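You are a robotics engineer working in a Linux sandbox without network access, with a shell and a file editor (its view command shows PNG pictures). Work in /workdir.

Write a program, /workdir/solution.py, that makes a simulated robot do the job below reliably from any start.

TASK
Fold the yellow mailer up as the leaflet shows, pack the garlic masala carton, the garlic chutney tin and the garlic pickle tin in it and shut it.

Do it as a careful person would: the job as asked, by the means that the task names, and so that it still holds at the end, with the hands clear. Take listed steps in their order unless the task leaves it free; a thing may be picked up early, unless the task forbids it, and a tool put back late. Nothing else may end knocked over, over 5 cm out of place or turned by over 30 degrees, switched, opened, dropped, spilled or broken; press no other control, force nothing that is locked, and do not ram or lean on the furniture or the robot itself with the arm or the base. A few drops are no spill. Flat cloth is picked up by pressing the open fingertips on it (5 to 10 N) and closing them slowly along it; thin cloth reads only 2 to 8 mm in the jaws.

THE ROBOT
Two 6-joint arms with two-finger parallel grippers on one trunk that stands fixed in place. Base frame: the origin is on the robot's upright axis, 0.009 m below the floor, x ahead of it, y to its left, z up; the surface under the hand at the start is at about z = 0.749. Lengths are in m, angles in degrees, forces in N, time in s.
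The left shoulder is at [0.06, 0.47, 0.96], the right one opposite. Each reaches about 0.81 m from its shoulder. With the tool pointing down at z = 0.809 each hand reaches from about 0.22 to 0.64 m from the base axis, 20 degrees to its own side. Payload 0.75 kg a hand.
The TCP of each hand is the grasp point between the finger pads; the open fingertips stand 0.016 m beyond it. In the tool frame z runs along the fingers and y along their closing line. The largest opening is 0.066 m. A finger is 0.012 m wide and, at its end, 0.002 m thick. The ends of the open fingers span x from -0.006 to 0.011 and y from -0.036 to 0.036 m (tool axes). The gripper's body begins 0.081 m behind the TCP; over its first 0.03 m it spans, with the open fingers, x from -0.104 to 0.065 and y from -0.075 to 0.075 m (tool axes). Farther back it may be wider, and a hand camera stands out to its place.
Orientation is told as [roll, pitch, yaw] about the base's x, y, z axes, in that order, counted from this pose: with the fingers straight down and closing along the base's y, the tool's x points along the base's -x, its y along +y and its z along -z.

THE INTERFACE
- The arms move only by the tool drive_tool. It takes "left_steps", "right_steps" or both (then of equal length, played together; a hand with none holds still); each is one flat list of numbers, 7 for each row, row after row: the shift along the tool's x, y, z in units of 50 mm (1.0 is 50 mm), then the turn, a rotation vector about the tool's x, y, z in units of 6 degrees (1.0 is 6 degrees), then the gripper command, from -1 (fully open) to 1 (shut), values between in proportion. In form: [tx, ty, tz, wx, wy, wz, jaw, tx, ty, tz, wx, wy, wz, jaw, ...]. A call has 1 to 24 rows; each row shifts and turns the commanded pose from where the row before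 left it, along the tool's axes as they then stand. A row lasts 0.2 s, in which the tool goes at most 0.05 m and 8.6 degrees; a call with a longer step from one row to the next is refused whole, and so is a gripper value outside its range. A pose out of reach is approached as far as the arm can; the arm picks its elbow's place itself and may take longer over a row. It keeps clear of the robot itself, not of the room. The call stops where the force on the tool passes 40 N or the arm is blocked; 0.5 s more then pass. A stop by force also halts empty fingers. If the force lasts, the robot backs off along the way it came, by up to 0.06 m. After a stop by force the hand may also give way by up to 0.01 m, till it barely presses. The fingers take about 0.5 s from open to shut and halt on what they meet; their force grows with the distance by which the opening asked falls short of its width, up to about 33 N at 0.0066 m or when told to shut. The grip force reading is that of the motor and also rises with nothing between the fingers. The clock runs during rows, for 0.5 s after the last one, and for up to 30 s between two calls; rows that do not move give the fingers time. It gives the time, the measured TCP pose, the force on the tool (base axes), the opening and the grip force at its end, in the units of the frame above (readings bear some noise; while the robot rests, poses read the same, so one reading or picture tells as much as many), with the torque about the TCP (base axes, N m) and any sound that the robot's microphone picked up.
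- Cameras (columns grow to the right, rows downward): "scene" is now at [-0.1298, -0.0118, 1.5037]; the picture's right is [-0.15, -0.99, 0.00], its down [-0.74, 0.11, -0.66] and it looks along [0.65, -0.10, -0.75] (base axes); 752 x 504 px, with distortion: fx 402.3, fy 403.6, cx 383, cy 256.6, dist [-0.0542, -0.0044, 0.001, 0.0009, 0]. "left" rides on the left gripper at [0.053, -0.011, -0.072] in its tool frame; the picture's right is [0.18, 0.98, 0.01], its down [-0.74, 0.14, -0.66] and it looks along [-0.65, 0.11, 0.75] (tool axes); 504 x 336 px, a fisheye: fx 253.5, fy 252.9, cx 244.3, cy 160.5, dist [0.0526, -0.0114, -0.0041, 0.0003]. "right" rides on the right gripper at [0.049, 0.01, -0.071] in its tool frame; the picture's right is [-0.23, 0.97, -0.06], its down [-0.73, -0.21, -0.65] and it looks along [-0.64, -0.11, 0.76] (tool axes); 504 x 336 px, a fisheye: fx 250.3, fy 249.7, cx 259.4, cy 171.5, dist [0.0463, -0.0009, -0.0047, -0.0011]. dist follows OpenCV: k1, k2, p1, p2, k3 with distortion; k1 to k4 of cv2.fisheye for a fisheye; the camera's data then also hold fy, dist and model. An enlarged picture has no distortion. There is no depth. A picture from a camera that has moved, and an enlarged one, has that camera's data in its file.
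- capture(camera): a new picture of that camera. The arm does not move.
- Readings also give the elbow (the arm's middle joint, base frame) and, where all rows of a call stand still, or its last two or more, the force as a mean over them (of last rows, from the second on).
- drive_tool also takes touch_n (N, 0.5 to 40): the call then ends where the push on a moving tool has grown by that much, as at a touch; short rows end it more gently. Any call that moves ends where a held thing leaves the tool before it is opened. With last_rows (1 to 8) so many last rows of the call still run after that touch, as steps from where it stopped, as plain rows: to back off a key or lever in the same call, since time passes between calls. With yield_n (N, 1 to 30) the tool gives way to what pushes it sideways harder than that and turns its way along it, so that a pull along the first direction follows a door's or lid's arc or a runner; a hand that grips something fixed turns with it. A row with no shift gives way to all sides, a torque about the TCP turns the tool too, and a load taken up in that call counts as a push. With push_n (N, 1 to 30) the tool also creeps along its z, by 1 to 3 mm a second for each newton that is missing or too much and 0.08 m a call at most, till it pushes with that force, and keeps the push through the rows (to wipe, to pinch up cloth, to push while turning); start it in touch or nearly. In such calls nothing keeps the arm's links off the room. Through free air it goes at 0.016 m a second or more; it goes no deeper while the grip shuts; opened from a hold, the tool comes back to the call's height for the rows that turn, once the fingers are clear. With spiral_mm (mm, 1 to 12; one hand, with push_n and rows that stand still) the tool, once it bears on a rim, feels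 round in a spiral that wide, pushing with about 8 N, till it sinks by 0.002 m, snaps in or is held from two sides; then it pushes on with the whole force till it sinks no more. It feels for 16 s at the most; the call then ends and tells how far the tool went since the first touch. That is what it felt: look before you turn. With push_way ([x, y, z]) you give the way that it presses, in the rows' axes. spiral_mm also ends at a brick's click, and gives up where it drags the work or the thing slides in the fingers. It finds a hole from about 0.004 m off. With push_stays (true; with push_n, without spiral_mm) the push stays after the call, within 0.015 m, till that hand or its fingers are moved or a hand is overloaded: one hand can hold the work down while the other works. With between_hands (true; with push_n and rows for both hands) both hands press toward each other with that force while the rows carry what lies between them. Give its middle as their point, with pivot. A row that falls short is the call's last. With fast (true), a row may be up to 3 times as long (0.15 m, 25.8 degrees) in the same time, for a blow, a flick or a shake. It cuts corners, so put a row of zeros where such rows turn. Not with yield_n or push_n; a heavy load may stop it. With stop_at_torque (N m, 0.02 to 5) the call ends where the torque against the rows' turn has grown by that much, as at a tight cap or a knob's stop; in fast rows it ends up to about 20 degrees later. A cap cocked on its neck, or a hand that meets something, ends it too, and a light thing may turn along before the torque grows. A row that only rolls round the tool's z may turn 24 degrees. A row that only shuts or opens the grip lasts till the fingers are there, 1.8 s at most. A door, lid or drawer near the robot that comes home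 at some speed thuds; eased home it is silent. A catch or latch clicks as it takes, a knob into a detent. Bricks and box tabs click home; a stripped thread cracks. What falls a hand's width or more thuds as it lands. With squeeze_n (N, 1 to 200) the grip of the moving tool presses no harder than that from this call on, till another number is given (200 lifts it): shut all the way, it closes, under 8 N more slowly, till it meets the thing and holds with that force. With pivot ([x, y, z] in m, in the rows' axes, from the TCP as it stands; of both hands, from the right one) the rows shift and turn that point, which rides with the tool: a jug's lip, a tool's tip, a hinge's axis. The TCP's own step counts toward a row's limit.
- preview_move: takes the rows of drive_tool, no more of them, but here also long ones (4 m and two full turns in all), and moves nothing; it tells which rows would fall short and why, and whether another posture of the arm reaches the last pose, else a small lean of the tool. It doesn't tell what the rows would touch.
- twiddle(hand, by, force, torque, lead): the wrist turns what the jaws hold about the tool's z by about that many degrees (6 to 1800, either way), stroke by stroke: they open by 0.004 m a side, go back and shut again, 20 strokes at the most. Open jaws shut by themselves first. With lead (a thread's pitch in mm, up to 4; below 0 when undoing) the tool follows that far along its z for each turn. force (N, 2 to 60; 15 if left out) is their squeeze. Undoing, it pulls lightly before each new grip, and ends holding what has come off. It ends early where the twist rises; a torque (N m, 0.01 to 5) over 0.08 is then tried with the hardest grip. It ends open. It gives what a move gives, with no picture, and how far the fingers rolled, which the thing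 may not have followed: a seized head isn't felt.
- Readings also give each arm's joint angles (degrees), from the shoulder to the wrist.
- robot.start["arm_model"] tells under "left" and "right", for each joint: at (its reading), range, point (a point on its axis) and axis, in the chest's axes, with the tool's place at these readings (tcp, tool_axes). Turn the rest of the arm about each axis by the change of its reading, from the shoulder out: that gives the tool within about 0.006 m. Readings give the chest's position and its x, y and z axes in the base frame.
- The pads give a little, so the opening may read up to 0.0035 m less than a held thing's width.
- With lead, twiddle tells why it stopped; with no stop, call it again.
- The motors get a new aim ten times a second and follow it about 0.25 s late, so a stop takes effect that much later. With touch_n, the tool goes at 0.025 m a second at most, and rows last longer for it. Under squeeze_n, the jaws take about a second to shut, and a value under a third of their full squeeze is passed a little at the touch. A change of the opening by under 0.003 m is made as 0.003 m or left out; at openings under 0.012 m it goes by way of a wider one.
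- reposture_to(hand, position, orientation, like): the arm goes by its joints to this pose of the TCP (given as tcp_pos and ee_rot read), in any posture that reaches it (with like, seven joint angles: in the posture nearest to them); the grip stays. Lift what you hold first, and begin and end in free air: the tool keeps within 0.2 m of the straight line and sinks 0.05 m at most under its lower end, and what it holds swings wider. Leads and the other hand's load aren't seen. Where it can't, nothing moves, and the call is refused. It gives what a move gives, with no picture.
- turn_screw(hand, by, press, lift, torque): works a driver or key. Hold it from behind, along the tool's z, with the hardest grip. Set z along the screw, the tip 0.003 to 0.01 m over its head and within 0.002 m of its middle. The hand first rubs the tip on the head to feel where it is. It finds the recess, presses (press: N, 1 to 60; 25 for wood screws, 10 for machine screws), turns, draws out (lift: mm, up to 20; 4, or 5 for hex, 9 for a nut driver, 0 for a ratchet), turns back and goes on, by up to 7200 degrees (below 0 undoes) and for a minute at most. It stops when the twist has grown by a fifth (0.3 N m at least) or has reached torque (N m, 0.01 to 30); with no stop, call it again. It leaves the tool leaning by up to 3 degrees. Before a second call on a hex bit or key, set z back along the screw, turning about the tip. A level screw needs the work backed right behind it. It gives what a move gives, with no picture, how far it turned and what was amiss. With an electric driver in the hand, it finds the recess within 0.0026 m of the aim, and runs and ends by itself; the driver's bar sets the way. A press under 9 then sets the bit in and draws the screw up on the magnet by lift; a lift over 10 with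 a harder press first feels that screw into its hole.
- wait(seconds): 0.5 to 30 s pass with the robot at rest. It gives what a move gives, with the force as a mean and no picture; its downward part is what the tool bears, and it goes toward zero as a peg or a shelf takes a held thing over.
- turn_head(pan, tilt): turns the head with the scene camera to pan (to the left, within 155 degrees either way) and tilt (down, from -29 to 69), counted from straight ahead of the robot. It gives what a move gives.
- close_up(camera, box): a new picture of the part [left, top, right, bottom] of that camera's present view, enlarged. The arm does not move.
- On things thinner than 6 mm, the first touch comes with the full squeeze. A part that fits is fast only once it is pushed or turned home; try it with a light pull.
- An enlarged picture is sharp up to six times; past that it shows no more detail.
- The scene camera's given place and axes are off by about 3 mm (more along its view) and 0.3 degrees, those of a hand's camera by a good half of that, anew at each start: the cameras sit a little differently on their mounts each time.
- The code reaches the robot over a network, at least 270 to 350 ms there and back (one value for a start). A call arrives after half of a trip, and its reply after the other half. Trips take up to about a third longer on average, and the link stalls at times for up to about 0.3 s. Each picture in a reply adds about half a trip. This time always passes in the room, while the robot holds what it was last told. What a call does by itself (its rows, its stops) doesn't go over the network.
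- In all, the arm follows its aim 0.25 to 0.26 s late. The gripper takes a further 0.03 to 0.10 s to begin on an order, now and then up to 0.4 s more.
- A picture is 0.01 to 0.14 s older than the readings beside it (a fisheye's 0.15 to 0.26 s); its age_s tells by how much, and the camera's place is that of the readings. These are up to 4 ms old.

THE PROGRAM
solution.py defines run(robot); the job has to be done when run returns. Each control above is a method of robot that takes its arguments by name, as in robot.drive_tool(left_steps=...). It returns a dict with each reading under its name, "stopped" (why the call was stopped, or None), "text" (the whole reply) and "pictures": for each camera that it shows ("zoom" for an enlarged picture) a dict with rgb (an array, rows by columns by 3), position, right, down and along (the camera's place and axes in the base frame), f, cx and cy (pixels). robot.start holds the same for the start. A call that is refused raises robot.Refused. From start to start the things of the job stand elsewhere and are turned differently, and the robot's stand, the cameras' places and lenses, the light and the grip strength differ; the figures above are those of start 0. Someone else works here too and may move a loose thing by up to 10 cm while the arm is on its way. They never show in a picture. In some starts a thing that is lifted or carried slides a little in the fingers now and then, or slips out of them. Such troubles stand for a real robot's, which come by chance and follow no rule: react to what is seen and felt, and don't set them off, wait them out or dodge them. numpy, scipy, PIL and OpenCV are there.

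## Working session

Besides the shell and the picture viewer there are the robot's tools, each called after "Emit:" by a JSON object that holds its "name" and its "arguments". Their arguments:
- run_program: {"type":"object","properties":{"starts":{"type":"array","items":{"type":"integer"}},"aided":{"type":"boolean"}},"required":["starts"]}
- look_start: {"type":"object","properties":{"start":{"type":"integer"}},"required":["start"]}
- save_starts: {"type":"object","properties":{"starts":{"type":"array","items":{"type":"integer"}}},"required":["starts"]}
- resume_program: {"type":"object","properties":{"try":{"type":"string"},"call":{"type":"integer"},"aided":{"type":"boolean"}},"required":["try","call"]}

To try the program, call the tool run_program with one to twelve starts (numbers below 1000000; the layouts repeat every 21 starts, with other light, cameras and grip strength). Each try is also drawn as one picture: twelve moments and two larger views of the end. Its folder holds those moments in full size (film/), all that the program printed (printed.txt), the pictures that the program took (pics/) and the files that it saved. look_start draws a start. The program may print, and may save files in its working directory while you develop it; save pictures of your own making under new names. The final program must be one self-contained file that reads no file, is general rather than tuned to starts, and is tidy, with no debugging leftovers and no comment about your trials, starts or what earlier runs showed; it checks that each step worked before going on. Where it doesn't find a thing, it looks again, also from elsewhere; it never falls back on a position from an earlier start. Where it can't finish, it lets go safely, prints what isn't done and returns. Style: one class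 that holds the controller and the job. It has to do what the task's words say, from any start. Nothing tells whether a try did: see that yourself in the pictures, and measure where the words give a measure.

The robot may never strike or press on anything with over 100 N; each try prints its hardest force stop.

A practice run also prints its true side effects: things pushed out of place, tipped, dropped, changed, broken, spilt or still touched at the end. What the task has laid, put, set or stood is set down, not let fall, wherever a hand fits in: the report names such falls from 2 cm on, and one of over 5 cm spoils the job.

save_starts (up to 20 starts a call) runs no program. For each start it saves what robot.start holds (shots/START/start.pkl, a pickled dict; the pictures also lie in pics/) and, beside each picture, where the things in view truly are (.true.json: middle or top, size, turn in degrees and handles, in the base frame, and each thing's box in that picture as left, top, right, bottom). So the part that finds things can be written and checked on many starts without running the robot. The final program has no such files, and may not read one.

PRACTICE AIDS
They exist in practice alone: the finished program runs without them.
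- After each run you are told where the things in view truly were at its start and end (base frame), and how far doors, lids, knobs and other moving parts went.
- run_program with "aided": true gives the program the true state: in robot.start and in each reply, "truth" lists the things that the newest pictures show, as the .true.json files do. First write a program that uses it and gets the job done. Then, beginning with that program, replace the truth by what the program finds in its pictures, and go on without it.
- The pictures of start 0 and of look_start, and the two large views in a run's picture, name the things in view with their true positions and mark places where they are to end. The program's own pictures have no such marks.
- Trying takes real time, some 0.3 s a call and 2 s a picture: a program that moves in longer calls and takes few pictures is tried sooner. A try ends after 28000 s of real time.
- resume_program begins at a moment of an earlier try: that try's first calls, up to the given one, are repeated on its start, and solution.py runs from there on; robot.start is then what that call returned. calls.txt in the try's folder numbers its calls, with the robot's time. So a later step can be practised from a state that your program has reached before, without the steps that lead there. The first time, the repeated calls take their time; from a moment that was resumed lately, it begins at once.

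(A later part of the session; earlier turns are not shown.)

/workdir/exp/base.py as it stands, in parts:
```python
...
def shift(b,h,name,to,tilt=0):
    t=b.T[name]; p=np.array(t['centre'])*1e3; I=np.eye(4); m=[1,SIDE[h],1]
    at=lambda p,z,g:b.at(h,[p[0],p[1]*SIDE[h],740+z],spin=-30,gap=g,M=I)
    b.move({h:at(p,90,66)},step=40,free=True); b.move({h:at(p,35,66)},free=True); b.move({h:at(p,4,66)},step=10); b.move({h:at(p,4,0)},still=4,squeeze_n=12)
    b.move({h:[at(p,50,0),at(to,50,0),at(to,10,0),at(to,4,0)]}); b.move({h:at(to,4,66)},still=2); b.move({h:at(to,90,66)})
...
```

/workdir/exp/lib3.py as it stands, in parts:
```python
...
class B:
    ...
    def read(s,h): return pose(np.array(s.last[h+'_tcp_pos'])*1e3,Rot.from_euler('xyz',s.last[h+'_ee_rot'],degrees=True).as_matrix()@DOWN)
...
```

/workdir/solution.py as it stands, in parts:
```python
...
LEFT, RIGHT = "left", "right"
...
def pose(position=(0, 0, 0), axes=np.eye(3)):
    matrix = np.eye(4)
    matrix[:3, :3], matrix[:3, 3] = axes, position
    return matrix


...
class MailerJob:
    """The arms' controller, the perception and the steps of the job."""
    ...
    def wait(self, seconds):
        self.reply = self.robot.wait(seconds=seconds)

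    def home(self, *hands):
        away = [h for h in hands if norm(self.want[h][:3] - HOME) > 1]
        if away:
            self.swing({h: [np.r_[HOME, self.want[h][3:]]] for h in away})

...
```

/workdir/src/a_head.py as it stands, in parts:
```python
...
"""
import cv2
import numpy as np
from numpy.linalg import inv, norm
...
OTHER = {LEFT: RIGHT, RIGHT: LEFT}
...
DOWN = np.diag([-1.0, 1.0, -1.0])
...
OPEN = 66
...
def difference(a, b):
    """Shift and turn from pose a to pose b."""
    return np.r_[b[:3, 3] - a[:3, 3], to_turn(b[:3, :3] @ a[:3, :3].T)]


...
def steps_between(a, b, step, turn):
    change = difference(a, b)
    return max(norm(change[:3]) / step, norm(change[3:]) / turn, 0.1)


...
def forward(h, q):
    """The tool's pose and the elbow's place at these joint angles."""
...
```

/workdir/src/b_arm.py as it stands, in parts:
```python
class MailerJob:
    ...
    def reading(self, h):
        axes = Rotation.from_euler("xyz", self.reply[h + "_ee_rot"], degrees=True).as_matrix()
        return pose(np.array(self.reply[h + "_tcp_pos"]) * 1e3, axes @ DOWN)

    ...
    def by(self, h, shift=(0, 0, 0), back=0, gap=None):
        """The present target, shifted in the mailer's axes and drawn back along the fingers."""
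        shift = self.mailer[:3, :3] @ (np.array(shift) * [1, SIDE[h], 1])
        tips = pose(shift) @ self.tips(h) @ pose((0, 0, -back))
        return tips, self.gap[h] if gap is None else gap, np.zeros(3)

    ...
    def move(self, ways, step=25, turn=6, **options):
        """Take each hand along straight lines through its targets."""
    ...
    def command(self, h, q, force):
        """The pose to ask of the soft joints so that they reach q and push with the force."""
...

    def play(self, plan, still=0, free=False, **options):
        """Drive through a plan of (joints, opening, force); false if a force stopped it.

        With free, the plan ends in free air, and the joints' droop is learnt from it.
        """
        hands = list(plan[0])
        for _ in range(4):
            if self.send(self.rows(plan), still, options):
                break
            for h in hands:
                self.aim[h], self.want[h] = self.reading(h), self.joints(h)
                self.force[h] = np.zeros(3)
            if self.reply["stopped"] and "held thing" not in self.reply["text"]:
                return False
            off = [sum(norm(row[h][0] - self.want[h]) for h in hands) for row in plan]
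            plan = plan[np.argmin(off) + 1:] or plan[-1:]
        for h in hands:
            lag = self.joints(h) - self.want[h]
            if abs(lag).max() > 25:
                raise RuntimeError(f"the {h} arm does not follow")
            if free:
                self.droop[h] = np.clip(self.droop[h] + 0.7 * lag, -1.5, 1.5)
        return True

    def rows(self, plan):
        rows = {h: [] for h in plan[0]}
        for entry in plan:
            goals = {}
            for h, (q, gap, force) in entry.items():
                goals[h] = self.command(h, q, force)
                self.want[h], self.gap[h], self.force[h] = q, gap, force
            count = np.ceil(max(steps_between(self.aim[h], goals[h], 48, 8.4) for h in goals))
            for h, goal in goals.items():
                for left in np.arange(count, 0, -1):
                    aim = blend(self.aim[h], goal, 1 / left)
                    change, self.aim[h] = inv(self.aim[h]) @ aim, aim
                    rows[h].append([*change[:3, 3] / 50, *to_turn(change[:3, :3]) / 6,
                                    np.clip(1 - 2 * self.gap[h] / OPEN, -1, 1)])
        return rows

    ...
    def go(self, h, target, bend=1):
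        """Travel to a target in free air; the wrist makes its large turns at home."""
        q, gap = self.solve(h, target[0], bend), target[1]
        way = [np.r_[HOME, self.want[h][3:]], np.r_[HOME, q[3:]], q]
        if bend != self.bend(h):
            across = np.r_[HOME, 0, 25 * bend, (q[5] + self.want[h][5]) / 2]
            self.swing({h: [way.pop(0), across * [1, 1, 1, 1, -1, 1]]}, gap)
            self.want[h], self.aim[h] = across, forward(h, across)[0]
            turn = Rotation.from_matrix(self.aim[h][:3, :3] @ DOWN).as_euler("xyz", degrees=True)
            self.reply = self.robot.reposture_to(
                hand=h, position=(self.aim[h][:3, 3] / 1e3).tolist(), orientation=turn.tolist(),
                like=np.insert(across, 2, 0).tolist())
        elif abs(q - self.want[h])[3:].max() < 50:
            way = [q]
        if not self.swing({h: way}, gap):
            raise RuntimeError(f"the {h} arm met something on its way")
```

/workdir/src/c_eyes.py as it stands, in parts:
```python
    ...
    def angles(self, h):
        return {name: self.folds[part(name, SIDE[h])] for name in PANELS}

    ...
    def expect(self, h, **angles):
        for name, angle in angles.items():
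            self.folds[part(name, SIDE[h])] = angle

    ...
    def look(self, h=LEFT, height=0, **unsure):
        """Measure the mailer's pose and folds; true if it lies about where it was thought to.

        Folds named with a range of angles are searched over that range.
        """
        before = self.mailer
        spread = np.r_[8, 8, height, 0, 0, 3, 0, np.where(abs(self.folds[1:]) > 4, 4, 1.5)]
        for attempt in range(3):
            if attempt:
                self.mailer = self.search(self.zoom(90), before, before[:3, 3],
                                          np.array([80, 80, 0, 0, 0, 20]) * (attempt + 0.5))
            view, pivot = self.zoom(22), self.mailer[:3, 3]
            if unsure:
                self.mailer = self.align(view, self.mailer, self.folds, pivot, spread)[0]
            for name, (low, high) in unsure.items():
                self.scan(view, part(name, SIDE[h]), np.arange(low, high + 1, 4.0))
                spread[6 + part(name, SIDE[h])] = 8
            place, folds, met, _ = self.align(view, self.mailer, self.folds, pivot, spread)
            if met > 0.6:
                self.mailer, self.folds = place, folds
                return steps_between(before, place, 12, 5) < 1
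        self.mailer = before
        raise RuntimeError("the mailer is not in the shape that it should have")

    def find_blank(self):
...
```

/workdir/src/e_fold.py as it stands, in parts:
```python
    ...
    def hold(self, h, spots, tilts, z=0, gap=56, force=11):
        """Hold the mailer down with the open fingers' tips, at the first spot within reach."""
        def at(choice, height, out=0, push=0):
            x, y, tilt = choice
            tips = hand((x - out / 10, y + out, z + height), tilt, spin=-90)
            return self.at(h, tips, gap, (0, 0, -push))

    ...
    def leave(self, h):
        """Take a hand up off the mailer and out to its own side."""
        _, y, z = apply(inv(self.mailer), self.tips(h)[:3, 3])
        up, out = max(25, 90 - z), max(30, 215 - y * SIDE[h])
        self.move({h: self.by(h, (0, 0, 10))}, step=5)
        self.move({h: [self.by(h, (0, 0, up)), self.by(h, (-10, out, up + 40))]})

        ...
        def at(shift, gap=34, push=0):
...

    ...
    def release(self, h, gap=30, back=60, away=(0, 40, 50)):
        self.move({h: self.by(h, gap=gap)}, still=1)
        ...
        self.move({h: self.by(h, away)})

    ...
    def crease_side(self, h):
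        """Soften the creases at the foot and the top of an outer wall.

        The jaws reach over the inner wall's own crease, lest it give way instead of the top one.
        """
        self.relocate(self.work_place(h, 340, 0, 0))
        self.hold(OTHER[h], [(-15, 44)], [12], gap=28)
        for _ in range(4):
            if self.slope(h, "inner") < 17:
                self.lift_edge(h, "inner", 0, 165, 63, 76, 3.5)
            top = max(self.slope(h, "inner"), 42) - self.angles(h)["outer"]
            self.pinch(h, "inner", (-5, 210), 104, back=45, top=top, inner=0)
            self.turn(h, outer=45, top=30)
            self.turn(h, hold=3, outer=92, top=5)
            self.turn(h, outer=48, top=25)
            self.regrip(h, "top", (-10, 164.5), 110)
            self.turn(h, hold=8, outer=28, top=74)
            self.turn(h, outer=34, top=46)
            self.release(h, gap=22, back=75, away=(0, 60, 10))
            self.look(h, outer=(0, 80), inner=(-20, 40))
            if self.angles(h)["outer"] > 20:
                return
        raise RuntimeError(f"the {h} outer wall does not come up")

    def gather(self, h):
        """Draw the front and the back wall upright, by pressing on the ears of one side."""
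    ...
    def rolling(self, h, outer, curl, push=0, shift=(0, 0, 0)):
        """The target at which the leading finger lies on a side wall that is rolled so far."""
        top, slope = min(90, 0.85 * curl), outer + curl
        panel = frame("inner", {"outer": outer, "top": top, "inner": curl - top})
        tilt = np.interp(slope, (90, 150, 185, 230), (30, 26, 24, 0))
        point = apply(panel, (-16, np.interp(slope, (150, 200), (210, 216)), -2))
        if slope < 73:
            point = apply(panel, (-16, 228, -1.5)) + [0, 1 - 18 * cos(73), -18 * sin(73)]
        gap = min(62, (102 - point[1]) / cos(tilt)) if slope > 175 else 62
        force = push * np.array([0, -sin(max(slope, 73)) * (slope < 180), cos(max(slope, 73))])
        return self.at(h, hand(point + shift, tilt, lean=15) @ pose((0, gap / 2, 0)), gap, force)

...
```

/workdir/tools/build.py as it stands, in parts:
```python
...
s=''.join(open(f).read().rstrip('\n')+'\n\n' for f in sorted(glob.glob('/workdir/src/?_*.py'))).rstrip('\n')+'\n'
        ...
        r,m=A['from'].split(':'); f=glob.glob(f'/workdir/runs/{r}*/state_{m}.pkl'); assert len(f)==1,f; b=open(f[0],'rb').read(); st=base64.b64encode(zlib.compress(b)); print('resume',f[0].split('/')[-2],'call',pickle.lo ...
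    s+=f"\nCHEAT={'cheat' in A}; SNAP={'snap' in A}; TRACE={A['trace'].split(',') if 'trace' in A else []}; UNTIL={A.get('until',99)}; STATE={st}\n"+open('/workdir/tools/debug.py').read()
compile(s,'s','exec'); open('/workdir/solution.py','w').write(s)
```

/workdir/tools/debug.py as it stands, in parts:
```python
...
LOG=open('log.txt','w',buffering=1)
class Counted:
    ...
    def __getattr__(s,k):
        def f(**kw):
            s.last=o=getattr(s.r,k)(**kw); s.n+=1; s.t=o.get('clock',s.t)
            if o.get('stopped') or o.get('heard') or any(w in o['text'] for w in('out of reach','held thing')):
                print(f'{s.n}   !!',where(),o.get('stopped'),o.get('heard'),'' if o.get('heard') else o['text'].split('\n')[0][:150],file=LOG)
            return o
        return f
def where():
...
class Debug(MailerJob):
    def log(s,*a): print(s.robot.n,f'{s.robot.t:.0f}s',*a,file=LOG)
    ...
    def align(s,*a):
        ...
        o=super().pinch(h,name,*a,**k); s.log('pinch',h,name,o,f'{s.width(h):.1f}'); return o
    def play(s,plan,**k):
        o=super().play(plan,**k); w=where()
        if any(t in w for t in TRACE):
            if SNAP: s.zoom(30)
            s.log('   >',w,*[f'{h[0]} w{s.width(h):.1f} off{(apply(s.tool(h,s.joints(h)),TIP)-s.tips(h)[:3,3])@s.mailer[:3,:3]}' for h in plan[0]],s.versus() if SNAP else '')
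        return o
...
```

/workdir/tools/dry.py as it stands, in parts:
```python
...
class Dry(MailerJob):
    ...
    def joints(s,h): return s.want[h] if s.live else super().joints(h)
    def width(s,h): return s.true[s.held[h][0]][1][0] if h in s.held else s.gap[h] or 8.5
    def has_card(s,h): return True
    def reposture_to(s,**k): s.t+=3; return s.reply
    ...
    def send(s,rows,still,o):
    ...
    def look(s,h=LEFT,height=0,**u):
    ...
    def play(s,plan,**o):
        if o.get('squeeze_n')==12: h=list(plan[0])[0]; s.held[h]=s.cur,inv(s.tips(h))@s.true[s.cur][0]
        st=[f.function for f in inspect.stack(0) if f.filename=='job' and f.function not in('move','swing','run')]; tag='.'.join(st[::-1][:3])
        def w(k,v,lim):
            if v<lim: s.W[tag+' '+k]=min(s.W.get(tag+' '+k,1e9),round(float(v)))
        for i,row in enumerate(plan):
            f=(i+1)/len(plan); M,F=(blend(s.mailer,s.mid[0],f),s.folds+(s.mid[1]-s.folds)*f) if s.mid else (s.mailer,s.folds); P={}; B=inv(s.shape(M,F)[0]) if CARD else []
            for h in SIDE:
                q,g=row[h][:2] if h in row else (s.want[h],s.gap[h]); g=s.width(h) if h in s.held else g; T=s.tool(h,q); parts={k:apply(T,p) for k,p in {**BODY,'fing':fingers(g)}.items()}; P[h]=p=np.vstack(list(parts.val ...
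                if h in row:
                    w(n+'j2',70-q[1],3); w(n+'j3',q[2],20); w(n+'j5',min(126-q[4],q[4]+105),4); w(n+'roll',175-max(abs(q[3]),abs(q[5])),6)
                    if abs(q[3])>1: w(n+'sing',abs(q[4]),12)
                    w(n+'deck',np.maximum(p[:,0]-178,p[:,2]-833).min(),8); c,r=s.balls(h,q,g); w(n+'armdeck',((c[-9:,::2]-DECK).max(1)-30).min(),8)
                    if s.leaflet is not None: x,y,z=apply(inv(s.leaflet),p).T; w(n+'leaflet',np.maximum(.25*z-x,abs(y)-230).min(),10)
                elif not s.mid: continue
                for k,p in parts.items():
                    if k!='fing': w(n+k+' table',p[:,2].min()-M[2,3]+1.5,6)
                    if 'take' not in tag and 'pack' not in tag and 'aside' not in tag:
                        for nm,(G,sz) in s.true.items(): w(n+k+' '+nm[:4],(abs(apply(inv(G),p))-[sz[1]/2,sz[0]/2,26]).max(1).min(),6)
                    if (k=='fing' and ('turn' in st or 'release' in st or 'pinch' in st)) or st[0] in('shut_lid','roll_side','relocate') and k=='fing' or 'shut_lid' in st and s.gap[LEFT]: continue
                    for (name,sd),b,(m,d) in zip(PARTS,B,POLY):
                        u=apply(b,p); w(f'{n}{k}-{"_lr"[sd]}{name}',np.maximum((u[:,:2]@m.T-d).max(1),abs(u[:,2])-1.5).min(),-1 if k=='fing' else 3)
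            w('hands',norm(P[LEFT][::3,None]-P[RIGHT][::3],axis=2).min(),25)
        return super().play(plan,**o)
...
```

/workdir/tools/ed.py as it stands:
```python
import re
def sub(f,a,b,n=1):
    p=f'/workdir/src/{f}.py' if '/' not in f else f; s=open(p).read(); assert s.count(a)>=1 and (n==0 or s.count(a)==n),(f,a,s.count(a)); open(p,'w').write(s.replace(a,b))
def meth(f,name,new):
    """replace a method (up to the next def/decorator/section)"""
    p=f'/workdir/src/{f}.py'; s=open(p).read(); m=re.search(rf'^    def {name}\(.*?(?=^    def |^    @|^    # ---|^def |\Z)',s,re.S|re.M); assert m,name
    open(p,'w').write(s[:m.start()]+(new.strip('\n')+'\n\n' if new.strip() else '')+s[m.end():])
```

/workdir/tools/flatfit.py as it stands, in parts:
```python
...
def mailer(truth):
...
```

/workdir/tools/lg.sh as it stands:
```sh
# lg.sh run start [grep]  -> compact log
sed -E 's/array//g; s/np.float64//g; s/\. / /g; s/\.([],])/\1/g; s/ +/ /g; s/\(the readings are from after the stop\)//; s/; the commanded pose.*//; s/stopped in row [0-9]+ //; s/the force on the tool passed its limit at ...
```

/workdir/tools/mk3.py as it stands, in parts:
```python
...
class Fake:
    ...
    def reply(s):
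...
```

```bash
cd /workdir && export OMP_NUM_THREADS=1 && cat > /tmp/e.py <<'EOF'
exec(open('/workdir/tools/ed.py').read())
meth('b_arm','play','''
    def play(self, plan, still=0, free=False, **options):
        """Drive through a plan of (joints, opening, force); false if a force stopped it.

        With free, the plan ends in free air, and the joints' droop is learnt from it.
        """
        hands = list(plan[0])
        for _ in range(4):
            if self.send(self.rows(plan), still, options):
                break
            for h in hands:
                self.want[h], self.force[h] = self.joints(h), np.zeros(3)
                self.aim[h] = (self.reading(h) if self.reply["stopped"]
                               else self.command(h, self.want[h], self.force[h]))
            if self.reply["stopped"] and "held thing" not in self.reply["text"]:
                return False
            off = [sum(norm(row[h][0] - self.want[h]) for h in hands) for row in plan]
            plan = plan[np.argmin(off) + 1:] or plan[-1:]
        for h in hands:
            if abs(self.joints(h) - self.want[h]).max() > 25:
                raise RuntimeError(f"the {h} arm does not follow")
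            if free:
                if steps_between(self.reading(h), forward(h, self.want[h])[0], 8, 2.5) > 1:
                    with suppress(self.robot.Refused):
                        self.anchor(h)
                lag = self.joints(h) - self.want[h]
                self.droop[h] = np.clip(self.droop[h] + 0.7 * lag, -1.5, 1.5)
        return True

    def anchor(self, h):
        """Tell an arm its aim outright: rows only add to the last aim, which a stop may shift."""
        turn = Rotation.from_matrix(self.aim[h][:3, :3] @ DOWN).as_euler("xyz", degrees=True)
        self.reply = self.robot.reposture_to(
            hand=h, position=(self.aim[h][:3, 3] / 1e3).tolist(), orientation=turn.tolist(),
            like=np.insert(self.want[h], 2, 0).tolist())
''')
sub('a_head','import cv2\n','from contextlib import suppress\n\nimport cv2\n')
sub('b_arm','''            turn = Rotation.from_matrix(self.aim[h][:3, :3] @ DOWN).as_euler("xyz", degrees=True)
            self.reply = self.robot.reposture_to(
                hand=h, position=(self.aim[h][:3, 3] / 1e3).tolist(), orientation=turn.tolist(),
                like=np.insert(across, 2, 0).tolist())
''','''            self.anchor(h)
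''')
sub('b_arm','''            goals = {}
            for h, (q, gap, force) in entry.items():
                goals[h] = self.command(h, q, force)
                self.want[h], self.gap[h], self.force[h] = q, gap, force
            count = np.ceil(max(steps_between(self.aim[h], goals[h], 48, 8.4) for h in goals))
            for h, goal in goals.items():
                for left in np.arange(count, 0, -1):
''','''            goals, count = {}, 0
            for h, (q, gap, force) in entry.items():
                goals[h] = self.command(h, q, force)
                count = max(count, steps_between(self.aim[h], goals[h], 48, 8.4),
                            abs(q - self.want[h]).max() / 14)
                self.want[h], self.gap[h], self.force[h] = q, gap, force
            for h, goal in goals.items():
                for left in np.arange(np.ceil(count), 0, -1):
''')
sub('e_fold','''(-5, 210), 104, back=45, top=top, inner=0)
            self.turn(h, outer=45, top=30)
            self.turn(h, hold=3, outer=92, top=5)
''','''(-5, 210), 100, back=45, top=top, inner=0)
            self.turn(h, outer=45, top=30)
            self.turn(h, hold=3, outer=80, top=10)
''')
sub('e_fold','''            self.release(h, gap=22, back=75, away=(0, 60, 10))
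            self.look(h, outer=(0, 80), inner=(-20, 40))
            if self.angles(h)["outer"] > 20:
''','''            held = self.has_card(h)
            self.release(h, gap=22, back=75, away=(0, 60, 10))
            self.look(h, outer=(0, 80), inner=(-20, 40))
            if held and self.angles(h)["outer"] > 20:
''')
meth('e_fold','roll_side','''
    def astride(self, h, z, gap=0, push=0, y=94.7):
        """The target at which the fingers stand on both sides of a side wall."""
        return self.at(h, hand((-16, y, z), lean=15), gap, (0, 0, -push))

    def close_wall(self, h):
        """Squeeze a rolled wall flat and press its tabs home; true if it was flat already."""
        self.move({h: self.astride(h, 14)}, still=4, squeeze_n=8)
        stayed = self.width(h) < 12
        self.move({h: self.astride(h, 14)}, still=2, squeeze_n=200)
        for lift in range(5, 12):
            if self.width(h) > 11:
                self.move({h: [self.astride(h, 12, 0, 6), self.astride(h, 14 + lift),
                               self.astride(h, 14)]}, step=2, still=2)
        self.move({h: self.astride(h, 14)}, still=2, squeeze_n=12)
        self.move({h: self.astride(h, 9, 0, 10)}, step=1.5, still=2)
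        self.move({h: self.astride(h, 12)}, step=3)
        self.move({h: self.astride(h, 12, 36, y=90)}, still=2, squeeze_n=200)
        self.move({h: self.astride(h, 80, 36, y=90)})
        self.move({h: self.astride(h, 76, y=93.5)}, still=1, free=True)
        self.move({h: [self.astride(h, 68, y=93.5), self.astride(h, 62.5, 0, 21, 93.5)]},
                  step=3, still=4)
        self.move({h: self.astride(h, 80)}, step=6)
        return stayed

    def roll_side(self, h):
        """Roll a side wall up and in over the ears, till its tabs click into the base."""
        other, clicks = OTHER[h], self.clicks
        self.move({other: [self.by(other, (0, 0, 12)), self.by(other, (0, 0, 90))]}, step=20)
        if self.angles(other)["inner"] > 70:
            self.hold(other, [(-15, 95)], [14], 62.5, gap=40, force=6)
        else:
            self.look()
            self.gather(other)
        now = self.angles(h)
        start = now["outer"], now["top"] + now["inner"], 0
        self.go(h, self.rolling(h, *start, (0, 40, 50)))
        self.move({h: self.rolling(h, *start, (0, 25, 0))}, free=True)
        stages = [start, (70, 56, 1), (84, 70, 1.5), (88, 88, 2), (89, 105, 3), (90, 125, 3),
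                  (90, 145, 2), (90, 168, 0)]
        self.move({h: [self.rolling(h, *stage) for a, b in zip(stages, stages[1:])
                       for stage in np.linspace(a, b, 4)]}, step=6)
        self.expect(h, outer=90, top=90, inner=90, back=89, front=89, back_ear=90, front_ear=90)
        for attempt in range(3):
            stayed = self.close_wall(h)
            self.leave(h)
            if self.clicks >= clicks + 2 or stayed and attempt:
                self.leave(other)
                return self.look()
            self.look()
            self.move({h: [self.astride(h, z, OPEN, y=76) for z in (110, 80)]}, free=True)
            self.move({h: [self.astride(h, 30, OPEN, y=74), self.astride(h, 14, 26, y=89)]}, step=6)
        raise RuntimeError(f"the {h} inner wall's tabs do not click home")
''')
sub('c_eyes','''        before = self.mailer
''','''        before, fits = self.mailer, []
''')
sub('c_eyes','''            place, folds, met, _ = self.align(view, self.mailer, self.folds, pivot, spread)
            if met > 0.6:
                self.mailer, self.folds = place, folds
                return steps_between(before, place, 12, 5) < 1
        self.mailer = before
        raise RuntimeError("the mailer is not in the shape that it should have")
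''','''            fits.append(self.align(view, self.mailer, self.folds, pivot, spread))
            if fits[-1][2] > 0.6:
                break
        place, folds, met, _ = max(fits, key=lambda fit: fit[2])
        if met < (0.6 if height else 0.45):
            self.mailer = before
            raise RuntimeError("the mailer is not in the shape that it should have")
        self.mailer, self.folds = place, folds
        return steps_between(before, place, 12, 5) < 1
''')
sub('/workdir/tools/debug.py',"""'' if o.get('heard') else o['text'].split('\\n')[0][:150],file=LOG)""","""*[l[:200] for l in o['text'].split('\\n') if 'out of reach' in l],file=LOG)""")
sub('/workdir/tools/debug.py',"""    def play(s,plan,**k):""","""    def anchor(s,h):
        d=lambda: difference(forward(h,s.want[h])[0],s.reading(h)); a=d()
        try: super().anchor(h)
        except s.robot.Refused as e: s.log('ANCHOR REFUSED',where(),a,e); raise
        if '.go:' not in where(): s.log('ANCHOR',where(),h,a,d())
    def play(s,plan,**k):""")
sub('/workdir/tools/debug.py',"""@s.mailer[:3,:3]}' for h""","""@s.mailer[:3,:3]} F{norm(s.reply[h+"_ft_force"]):.0f}' for h""")
EOF
python /tmp/e.py && python tools/dry.py "[3,8]" card | cut -c1-1800 && python tools/build.py snap trace=close_wall,crease_side:1 from=054_start5:6
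```

```text
3 1666s [345.   0.] ~l  8 | ~r  8 | p->[ 505. -390.] 0 | c->[ 400. -435.] 0 | m->[340. 375.] 0 | raise_wall.pinch.go l roll 4 | raise_wall.pinch l roll 5 | fold_ears.turn hands 20,r cam-lfront -1,r cam-rfront_ear -1,r d405-rwing 0,r d405-llid 1,l cam-lfront -1,l cam-lfront_ear -1,l d405-lwing 0,l d405-llid 1 | fold_ears.release r cam-lfront 1,r cam-rfront_ear 0,r d405-rwing 0,l cam-lfront 1,l cam-lfront_ear -1,l d405-lwing 0 | crease_side.turn hands 14,l rail-llid 2 | roll_side.gather r rail-llid 3,r rail-lflap 3,r rail-rwing 0 | roll_side l rail-linner 1,l d405-lwing 1,hands 17,l rail-llid 2,r rail-rinner 1,r d405-llid -1,r d405-rwing -1,r d405-lflap 2 | roll_side.close_wall l d405-llid -1,l d405-lwing -1,l fing-louter -1,l fing-linner -1,hands 19,l d405-lflap -1,r d405-llid -1,r d405-rwing -1,r fing-router -1,r fing-rinner -1,r d405-lflap -1 | roll_side.leave l d405-lflap 0,hands 24,r rail-rwing 3,r d405-lflap 0,l rail-lwing 3 | crease_side.hold l rail-llid 2,l rail-lwing 3 | crease_side.lift_edge.stroke l rail-llid 2 | roll_side.hold l rail-lwing 3 | fold_wing.turn l rail-lflap 3,r rail-lflap 3 | shut_lid.cup r fing-llid -1,r cam-lflap 2,r sing 10 | shut_lid r sing 11
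8 1694s [345.   0.] ~l  8 | ~r  8 | p->[385. 375.] 0 | RAKE masala carton 0 | make_room.set_aside.take r roll -5,r sing 0 | m->[ 670. -405.] 0 | fold_ears.turn hands 20,r cam-lfront -1,r cam-rfront_ear -1,r d405-rwing 0,r d405-llid 1,l cam-lfront -1,l cam-lfront_ear -1,l d405-lwing 0,l d405-llid 1 | fold_ears.release r cam-lfront 1,r cam-rfront_ear 0,r d405-rwing 0,l cam-lfront 1,l cam-lfront_ear -1,l d405-lwing 0 | crease_side.turn hands 14,l rail-llid 2 | roll_side.gather r rail-llid 3,r rail-lflap 3,r rail-rwing 0 | roll_side l rail-linner 1,l d405-lwing 1,hands 17,l rail-llid 2,r rail-rinner 1,r d405-llid -1,r d405-rwing -1,r d405-lflap 2 | roll_side.close_wall l d405-llid -1,l d405-lwing -1,l fing-louter -1,l fing-linner -1,hands 19,l d405-lflap -1,r d405-llid -1,r d405-rwing -1,r fing-router -1,r fing-rinner -1,r d405-lflap -1 | roll_side.leave l d405-lflap 0,hands 24,r rail-rwing 3,r d405-lflap 0,l rail-lwing 3 | crease_side.hold l rail-llid 2,l rail-lwing 3,l fing-lfront -1 | crease_side.lift_edge.stroke l rail-llid 2,l fing-lfront -1 | roll_side.hold l rail-lwing 3 | fold_wing.turn l rail-lflap 3,r rail-lflap 3 | shut_lid.cup r fing-llid -1,r cam-lflap 2,r sing 10 | shut_lid r sing 10
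resume 054_start5 call 289
```

```bash
cd /workdir && export OMP_NUM_THREADS=1 && sed -i 's/hand((-16, y, z), lean=15)/hand((-16, y, z), lean=18)/; s/tilt, lean=15) @ pose/tilt, lean=17) @ pose/' src/e_fold.py && python tools/dry.py "[3]" card | tr '|' '\n' | grep roll_side; python tools/build.py snap trace=close_wall,crease_side:1 from=054_start5:6
```

```text
 roll_side.gather r rail-llid 3,r rail-lflap 3,r rail-rwing 0 
 roll_side l sing 11,l rail-linner 0,hands 20,l rail-llid 2,r sing 11,r rail-rinner 0,r d405-llid 2,r d405-rwing 0 
 roll_side.close_wall l fing-louter -1,l fing-linner -1,hands 23,r fing-router -1,r fing-rinner -1 
 roll_side.leave r rail-rwing 3,l rail-lwing 3 
 roll_side.hold l rail-lwing 3 
resume 054_start5 call 289
```

Emit:
{"name": "resume_program", "arguments": {"try": "054_start5", "call": 289, "aided": true}}

```text
start 5: the program ran to its end; ended at 1388 s after 346 calls; force stops 1, the hardest at 46 N; side effects: none; picture: runs/055_start5/film.png
truly, at the start (base frame, m): yellow mailer middle [0.316, -0.103, 0.733], turned -108.0 degrees; garlic masala carton middle [0.422, -0.447, 0.741], turned -122.0 degrees; yellow mailer inside top [0.32, -0.105, 0.734], turned -108.0 degrees; garlic chutney tin middle [0.625, 0.207, 0.742], turned -135.0 degrees; garlic pickle tin middle [0.241, -0.396, 0.743], turned 140.0 degrees; yellow mailer left front ear middle [0.267, 0.041, 0.733], turned to -0.0 degrees (shut 90.0, open 0.0); yellow mailer left outer wall middle [0.356, 0.02, 0.733], turned to 0.0 degrees (shut 90.0, open 0.0); yellow mailer front wall middle [0.228, -0.075, 0.733], turned to 0.0 degrees (shut 90.0, open 0.0); yellow mailer left wall top middle [0.367, 0.053, 0.733], turned to 0.0 degrees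 (shut 90.0, open 0.0); yellow mailer left inner wall middle [0.378, 0.086, 0.733], turned to 0.0 degrees (shut 90.0, open 0.0); yellow mailer left back ear middle [0.441, -0.015, 0.733], turned to 0.0 degrees (shut 90.0, open 0.0); yellow mailer back wall middle [0.405, -0.132, 0.733], turned to -0.0 degrees (shut 90.0, open 0.0); yellow mailer right front ear middle [0.192, -0.192, 0.733], turned to -0.0 degrees (shut 90.0, open 0.0); yellow mailer right outer wall middle [0.277, -0.227, 0.733], turned to 0.0 degrees (shut 90.0, open 0.0); yellow mailer left lid wing middle [0.527, -0.055, 0.733], turned to 0.0 degrees (shut 90.0, open 0.0); yellow mailer right back ear middle [0.366, -0.248, 0.733], turned to 0.0 degrees (shut 90.0, open 0.0)
truly, at the end (base frame, m): yellow mailer middle [0.357, -0.01, 0.733], turned -76.0 degrees; garlic masala carton middle [0.355, 0.021, 0.744], turned 14.0 degrees; garlic chutney tin middle [0.344, -0.044, 0.745], turned 166.0 degrees; yellow mailer right wall top middle [0.381, -0.103, 0.796], turned to 81.9 degrees (shut 90.0, open 0.0); yellow mailer right front ear middle [0.347, -0.111, 0.763], turned to 89.5 degrees (shut 90.0, open 0.0); yellow mailer right outer wall middle [0.381, -0.106, 0.765], turned to 89.6 degrees (shut 90.0, open 0.0); yellow mailer right inner wall middle [0.38, -0.099, 0.766], turned to 97.4 degrees (shut 90.0, open 0.0); yellow mailer right lid wing middle [0.379, -0.095, 0.77], turned to 89.1 degrees (shut 90.0, open 0.0); yellow mailer front wall middle [0.297, -0.026, 0.764], turned to 89.3 degrees (shut 90.0, open 0.0); yellow mailer tuck flap middle [0.301, -0.025, 0.763], turned to 91.1 degrees (shut 90.0, open 0.0); yellow mailer lid middle [0.357, -0.01, 0.794], turned to 91.0 degrees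 (shut 90.0, open 0.0)
truly, parts that move: yellow mailer left front ear turns from 90 (shut) to 0 (open) degrees: -0 at the start, -0 to 90 on the way, 89.5 at the end; yellow mailer left outer wall turns from 90 (shut) to 0 (open) degrees: 0 at the start, 0 to 90.4 on the way, 89.6 at the end; yellow mailer front wall turns from 90 (shut) to 0 (open) degrees: 0 at the start, 0 to 89.4 on the way, 89.3 at the end; yellow mailer left wall top turns from 90 (shut) to 0 (open) degrees: 0 at the start, 0 to 85.1 on the way, 80.5 at the end; yellow mailer left inner wall turns from 90 (shut) to 0 (open) degrees: 0 at the start, -0.1 to 107.9 on the way, 98.8 at the end; yellow mailer left back ear turns from 90 (shut) to 0 (open) degrees: 0 at the start, 0 to 90 on the way, 89.5 at the end; yellow mailer back wall turns from 90 (shut) to 0 (open) degrees: -0 at the start, -0 to 91.2 on the way, 91.2 at the end; yellow mailer right front ear turns from 90 (shut) to 0 (open) degrees: -0 at the start, -0 to 90.1 on the way, 89.5 at the end
```

```bash
cd /workdir && export OMP_NUM_THREADS=1 && python tools/tr.py 055_start5 'crease_side|roll_side' '[LR][oti]' | cut -c1-150; bash tools/lg.sh 055 5 '!!  ?[a-z]|ANCHOR|FAILED|CHEAT|STEP' | grep -v ' > '
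```

```text
291 7.look:11  M [0 0 0 0] Rt33 Ri18
302 19.close_wall:2 r w23.7 off[-0.3 9.8 9.2] F12 M [0 1 0 0] Ro90 Rt98 Ri62
304 19.close_wall:4 r w21.5 off[-0.3 9. 9. ] F5 M [0 1 0 0] Ro89 Rt95 Ri68
306 19.close_wall:7 r w18.9 off[-0.9 7.6 9.6] F19 M [ 0  1 -1  0] Ro90 Rt84 Ri83
308 19.close_wall:7 r w14.1 off[-1.4 5.6 10.1] F25 M [ 0  1 -1  0] Ro90 Rt72 Ri99
310 19.close_wall:7 r w8.5 off[-1.2 3.2 9.1] F23 M [ 0  1 -1  0] Ro90 Rt75 Ri105
312 19.close_wall:9 r w8.9 off[-0.4 3.2 7.6] F19 M [ 0  1 -1  0] Ro90 Rt81 Ri99 !! None click, click
314 19.close_wall:10 r w8.9 off[-0.3 2.3 3.3] F20 M [ 0  1 -1  0] Ro90 Rt82 Ri99
316 19.close_wall:11 r w8.9 off[-2.7 2.6 -0. ] F12 M [-1  1 -1  0] Ro90 Rt82 Ri99
318 19.close_wall:12 r w35.5 off[-0.9 -0.1 -0.5] F11 M [-1  1 -1  0] Ro90 Rt82 Ri98
320 19.close_wall:13 r w35.5 off[-0.1 0.3 -2. ] F7 M [-1  1 -1  0] Ro90 Rt82 Ri98
322 19.close_wall:14 r w0.0 off[-0. 0.2 -1.4] F14 M [-1  1 -1  0] Ro90 Rt82 Ri98
324 19.close_wall:15 r w0.0 off[1.2 -1.7 3.7] F37 M [-1  1 -1  0] Ro90 Rt82 Ri98
326 19.close_wall:17 r w0.0 off[-1. -1.5 -0.9] F7 M [-1  1 -1  0] Ro90 Rt82 Ri98
331 23.look:11  M [9 0 1 0] Ro90 Rt82 Ri98
334 6.hold:11.look:11  M [9 0 1 0] Ro90 Rt82 Ri98
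338 6.hold:15.look:11  M [ 9 -1  1  0] Ro90 Rt82 Ri98
349 9.lift_edge:32.loo  M [10 -1  0  0] Ro90 Lt6 Rt82 Li31 Ri98
352 11.pinch:10.go:11 l w40.0 off[1.6 0.4 -1.2] F4 M [10 -1  0  0] Ro90 Lt6 Rt82 Li31 Ri98
354 11.pinch:11 l w40.0 off[-0.6 0.7 -0.1] F7 M [10 -1  0  0] Ro90 Lt6 Rt82 Li31 Ri98
356 11.pinch:12 l w40.0 off[-1. 1.1 -0.5] F8 M [10 -1  0  0] Ro90 Lt6 Rt82 Li31 Ri98
358 11.pinch:13 l w8.1 off[0. 0.7 -1.2] F7 M [10 -1  0  0] Ro90 Lt6 Rt82 Li31 Ri98
360 11.pinch:14 l w1.9 off[-0.2 2. -3. ] F10 M [10 -1  0  0] Lo2 Ro90 Lt6 Rt82 Li34 Ri98
362 12.turn:13 l w1.9 off[-1.2 6.4 -6. ] F12 M [ 9 -1  1  0] Lo38 Ro90 Lt8 Rt82 Li32 Ri98
364 13.turn:13 l w2.2 off[-0.3 4.7 -1.1] F16 M [10 -1  0  0] Lo74 Ro90 Lt4 Rt82 Li17 Ri98
367 14.turn:13 l w1.9 off[-0. 3.9 -3. ] F7 M [10 -1  0  0] Lo44 Ro90 Lt4 Rt82 Li27 Ri98
369 15.regrip:5 l w15.9 off[-0.6 3.2 -2.6] F6 M [10 -1  0  0] Lo41 Ro90 Lt4 Rt82 Li27 Ri98
371 15.regrip:6 l w15.9 off[0.9 3.1 -3.1] F6 M [10 -1  0  0] Lo40 Ro90 Lt6 Rt82 Li29 Ri98
373 15.regrip:7 l w8.1 off[-0.1 2.7 -1.8] F10 M [10 -1  0  0] Lo45 Ro90 Lt6 Rt82 Li29 Ri98
375 15.regrip:8 l w3.0 off[0.3 1.8 -1.1] F8 M [10 -1  0  0] Lo47 Ro90 Lt11 Rt82 Li21 Ri98
377 16.turn:13 l w3.0 off[0.1 0.1 1.2] F12 M [10 -1  0  0] Lo29 Ro90 Lt58 Rt82 Li21 Ri98
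380 17.turn:13 l w2.6 off[0.4 0.6 -0.3] F11 M [10 -1  0  0] Lo34 Ro90 Lt38 Rt82 Li13 Ri98
382 19.release:1 l w22.6 off[0.6 0.6 0. ] F9 M [10 -1  0  0] Lo34 Ro90 Lt32 Rt82 Li23 Ri98
384 19.release:2 l w22.6 off[0.3 1.6 -0.6] F10 M [10 -1  0  0] Ro90 Lt32 Rt82 Li23 Ri98
386 19.release:3 l w22.6 off[1. 0.1 0.2] F10 M [10 -1  0  0] Ro90 Lt32 Rt82 Li23 Ri98
387 20.look:11  M [10 -1  0  0] Ro90 Lt32 Rt82 Li23 Ri98
390 5.hold:11.look:11  M [ 8 -3  0  0] Lo34 Ro90 Lt32 Rt82 Li23 Ri98
394 5.hold:15.look:11  M [ 8 -3  0  0] Ro90 Lt32 Rt82 Li23 Ri98
403 19.close_wall:2 l w19.2 off[-2.5 -5.9 6.6] F13 M [ 9 -5  0  0] Lo89 Ro90 Lt82 Rt82 Li85 Ri98 !! stopped in row 23 (left hand): the held thing left
405 19.close_wall:4 l w8.5 off[-1.8 -4.6 7.3] F10 M [10 -8  0  0] Lo90 Ro90 Lt72 Rt82 Li108 Ri98
407 19.close_wall:9 l w8.9 off[-1.7 -4.6 7.3] F11 M [10 -8  0  0] Lo90 Ro90 Lt72 Rt82 Li108 Ri98
409 19.close_wall:10 l w8.9 off[-2.1 -4.8 8.9] F19 M [10 -8  0  0] Lo90 Ro90 Lt80 Rt82 Li100 Ri98 !! None click, click
411 19.close_wall:11 l w8.9 off[-4.1 -3.3 5.5] F10 M [ 8 -7  0  0] Lo90 Ro90 Lt80 Rt82 Li100 Ri98
413 19.close_wall:12 l w35.5 off[-3.1 -2.6 5.1] F11 M [ 8 -7  0  0] Lo90 Ro90 Lt80 Rt82 Li100 Ri98
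415 19.close_wall:13 l w35.5 off[-3.5 -4.1 7.3] F7 M [ 8 -7  0  0] Lo90 Ro90 Lt80 Rt82 Li100 Ri98
418 19.close_wall:14 l w0.0 off[-3.9 -2.6 5.7] F7 M [ 8 -7  0  0] Lo90 Ro90 Lt80 Rt82 Li100 Ri98
420 19.close_wall:15 l w0.0 off[0. 0. 0.] F3 M [ 8 -8  0  0] Lo90 Ro90 Lt80 Rt82 Li99 Ri98 !! stopped in row 16 (left hand): the force on the tool pas
422 19.close_wall:17 l w0.0 off[-1.9 -2.8 0.7] F6 M [10 -4  1  5] Lo90 Ro90 Lt81 Rt82 Li98 Ri98
427 23.look:11  M [35 11 -9  0] Lo90 Ro90 Lt81 Rt82 Li98 Ri98
289 0s STEP rolling the right inner wall in
311 !! roll_side:19.close_wall:9 None click, click
331 741s STEP raising the left outer wall
387 843s STEP rolling the left inner wall in
399 !! roll_side:15 (left hand): the held thing left the tool
400 !! roll_side:15 (left hand): the held thing left the tool
408 !! roll_side:19.close_wall:10 None click, click
417 897s ANCHOR roll_side:19.close_wall:14 left [-2.4 -5.6 9.4 -1 0.2 -0.6] [-3.7 -2.5 5.8 -0.7 0.2 -0.7]
419 !! roll_side:19.close_wall:15 (left hand):  46 N 
427 911s STEP packing the pickle tin
444 940s ANCHOR pack:7.take:9 right [3.8 7.8 3.4 2.2 -0.9 -0.4] [5.2 2.1 0.9 0.4 -1.1 0 ]
461 972s STEP packing the chutney tin
482 1016s STEP packing the masala carton
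490 !! pack:7.stow:7 (right hand): the held thing left the tool
518 1083s STEP folding the left wing
556 1182s STEP folding the right wing
590 1265s STEP folding the tuck flap
604 1306s STEP shutting the lid
```

```bash
cd /workdir && export OMP_NUM_THREADS=1
grep -E '^(399|400|490) ' runs/055_start5/log.txt | cut -c1-300; python tools/build.py final && cat >> solution.py <<'EOF'

def run(robot):
    np.set_printoptions(precision=1, suppress=True, linewidth=200)
    j = MailerJob(robot); h = RIGHT
    def p(t): print(t, round(j.reply['clock'],1), difference(forward(h, j.want[h])[0], j.reading(h)), difference(j.aim[h], j.reading(h))[:3])
    def zero(): j.send({h: [[0]*6+[-1]]}, 2, {})
    j.home(LEFT, RIGHT)
    j.go(h, j.at(h, hand((0, 100, 150), lean=18), OPEN)); p('go')
    j.move({h: j.by(h, (0, 0, -10))}); p('down')
    for k in range(2):
        j.anchor(h); p('anchor')
        if k == 0: print([l for l in j.reply['text'].split('\n') if ': [' not in l][:12])
        j.wait(1); p('wait')
        zero(); p('zero')
        j.move({h: [j.by(h, (0, 0, 30)), j.by(h)]}); p('updown')
        j.aim[h] = pose((0, 0, -12)) @ j.aim[h]
        j.move({h: [j.by(h, (0, 0, 30)), j.by(h)]}); p('offset')
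EOF
```

```text
399   !! roll_side:15 stopped in row 23 (left hand): the held thing left the tool; the commanded pose is now the measured one None
400   !! roll_side:15 stopped in row 1 (left hand): the held thing left the tool; the commanded pose is now the measured one None
490   !! pack:7.stow:7 stopped in row 4 (right hand): the held thing left the tool; the commanded pose is now the measured one None
```

Emit:
{"name": "run_program", "arguments": {"starts": [5], "aided": true}}

```text
start 5: the program ran to its end; ended at 26 s after 13 calls; force stops 0; side effects: none; picture: runs/056_start5/film.png
truly, at the start (base frame, m): yellow mailer middle [0.316, -0.103, 0.733], turned -108.0 degrees; garlic masala carton middle [0.422, -0.447, 0.741], turned -122.0 degrees; yellow mailer inside top [0.32, -0.105, 0.734], turned -108.0 degrees; garlic chutney tin middle [0.625, 0.207, 0.742], turned -135.0 degrees; garlic pickle tin middle [0.241, -0.396, 0.743], turned 140.0 degrees; yellow mailer left front ear middle [0.267, 0.041, 0.733], turned to -0.0 degrees (shut 90.0, open 0.0); yellow mailer left outer wall middle [0.356, 0.02, 0.733], turned to 0.0 degrees (shut 90.0, open 0.0); yellow mailer front wall middle [0.228, -0.075, 0.733], turned to 0.0 degrees (shut 90.0, open 0.0); yellow mailer left wall top middle [0.367, 0.053, 0.733], turned to 0.0 degrees (shut 90.0, open 0.0); yellow mailer left inner wall middle [0.378, 0.086, 0.733], turned to 0.0 degrees (shut 90.0, open 0.0); yellow mailer left back ear middle [0.441, -0.015, 0.733], turned to 0.0 degrees (shut 90.0, open 0.0); yellow mailer back wall middle [0.405, -0.132, 0.733], turned to -0.0 degrees (shut 90.0, open 0.0); yellow mailer right front ear middle [0.192, -0.192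, 0.733], turned to -0.0 degrees (shut 90.0, open 0.0); yellow mailer right outer wall middle [0.277, -0.227, 0.733], turned to 0.0 degrees (shut 90.0, open 0.0); yellow mailer left lid wing middle [0.527, -0.055, 0.733], turned to 0.0 degrees (shut 90.0, open 0.0); yellow mailer right back ear middle [0.366, -0.248, 0.733], turned to 0.0 degrees (shut 90.0, open 0.0)
truly, at the end (base frame, m): yellow mailer middle [0.316, -0.103, 0.733], turned -108.0 degrees; garlic masala carton middle [0.422, -0.447, 0.741], turned -122.0 degrees; yellow mailer inside top [0.32, -0.105, 0.734], turned -108.0 degrees; garlic chutney tin middle [0.625, 0.207, 0.742], turned -135.0 degrees; garlic pickle tin middle [0.241, -0.396, 0.743], turned 140.0 degrees; yellow mailer front wall middle [0.228, -0.075, 0.733], turned to 0.0 degrees (shut 90.0, open 0.0); yellow mailer back wall middle [0.405, -0.132, 0.733], turned to -0.0 degrees (shut 90.0, open 0.0); yellow mailer left outer wall middle [0.356, 0.02, 0.733], turned to 0.0 degrees (shut 90.0, open 0.0); yellow mailer left front ear middle [0.267, 0.041, 0.733], turned to -0.0 degrees (shut 90.0, open 0.0); yellow mailer left back ear middle [0.441, -0.015, 0.733], turned to 0.0 degrees (shut 90.0, open 0.0); yellow mailer right outer wall middle [0.277, -0.227, 0.733], turned to 0.0 degrees (shut 90.0, open 0.0); yellow mailer left wall top middle [0.367, 0.053, 0.733], turned to 0.0 degrees (shut 90.0, open 0.0); yellow mailer right front ear middle [0.192, -0.192, 0.733], turned to -0.0 degrees (shut 90.0, open 0.0); yellow mailer right back ear middle [0.366, -0.248, 0.733], turned to 0.0 degrees (shut 90.0, open 0.0); yellow mailer right wall top middle [0.266, -0.26, 0.733], turned to 0.0 degrees (shut 90.0, open 0.0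); yellow mailer left inner wall middle [0.378, 0.086, 0.733], turned to 0.0 degrees (shut 90.0, open 0.0)
truly, parts that move: yellow mailer left front ear turns from 90 (shut) to 0 (open) degrees: -0 at the start, -0 to -0 on the way, -0 at the end; yellow mailer left outer wall turns from 90 (shut) to 0 (open) degrees: 0 at the start, 0 to 0 on the way, 0 at the end; yellow mailer front wall turns from 90 (shut) to 0 (open) degrees: 0 at the start, 0 to 0 on the way, 0 at the end; yellow mailer left wall top turns from 90 (shut) to 0 (open) degrees: 0 at the start, 0 to 0 on the way, 0 at the end; yellow mailer left inner wall turns from 90 (shut) to 0 (open) degrees: 0 at the start, 0 to 0 on the way, 0 at the end; yellow mailer left back ear turns from 90 (shut) to 0 (open) degrees: 0 at the start, 0 to 0 on the way, 0 at the end; yellow mailer back wall turns from 90 (shut) to 0 (open) degrees: -0 at the start, -0 to -0 on the way, -0 at the end; yellow mailer right front ear turns from 90 (shut) to 0 (open) degrees: -0 at the start, -0 to -0 on the way, -0 at the end
go 8.8 [ 0.3 -0.9  0.1 -0.5 -0.4  0.2] [-0.4 -3.8  1.1]
down 9.9 [ 0.8  0.9  1.2 -0.5 -0.4  0.4] [2.1 1.7 6.1]
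anchor 11.0 [-2.3 -1.8 -6.8 -0.8  0.3  0.4] [-1.  -1.  -1.9]
['clock: 11.0', 'left_gripper_width: 0.0659', 'left_grasp_force: 0.1', 'right_gripper_width: 0.0659', 'right_grasp_force: 0.0']
wait 12.8 [-2.4 -1.9 -7.  -0.8  0.3  0.4] [-1.1 -1.1 -2.1]
zero 14.3 [-2.4 -1.9 -7.  -0.8  0.3  0.4] [-1.1 -1.1 -2.1]
updown 16.0 [-3.1 -2.2 -6.2 -0.8  0.5  0.1] [-1.8 -1.4 -1.3]
offset 17.7 [-3.4 -1.8  4.6 -0.7  0.7  0.2] [-2.1 -1.   9.5]
anchor 18.8 [-3.  -1.2 -7.  -0.7  0.7  0.3] [-1.7 -0.4 -2.1]
wait 20.6 [-3.  -1.2 -7.4 -0.7  0.7  0.3] [-1.7 -0.4 -2.5]
zero 22.1 [-3.  -1.2 -7.4 -0.7  0.7  0.3] [-1.7 -0.4 -2.5]
updown 23.8 [-2.5 -2.8 -7.2 -1.   0.5  0.1] [-1.2 -2.  -2.3]
offset 25.4 [-2.2 -2.3  3.9 -0.7  0.4  0.1] [-0.9 -1.5  8.8]
```

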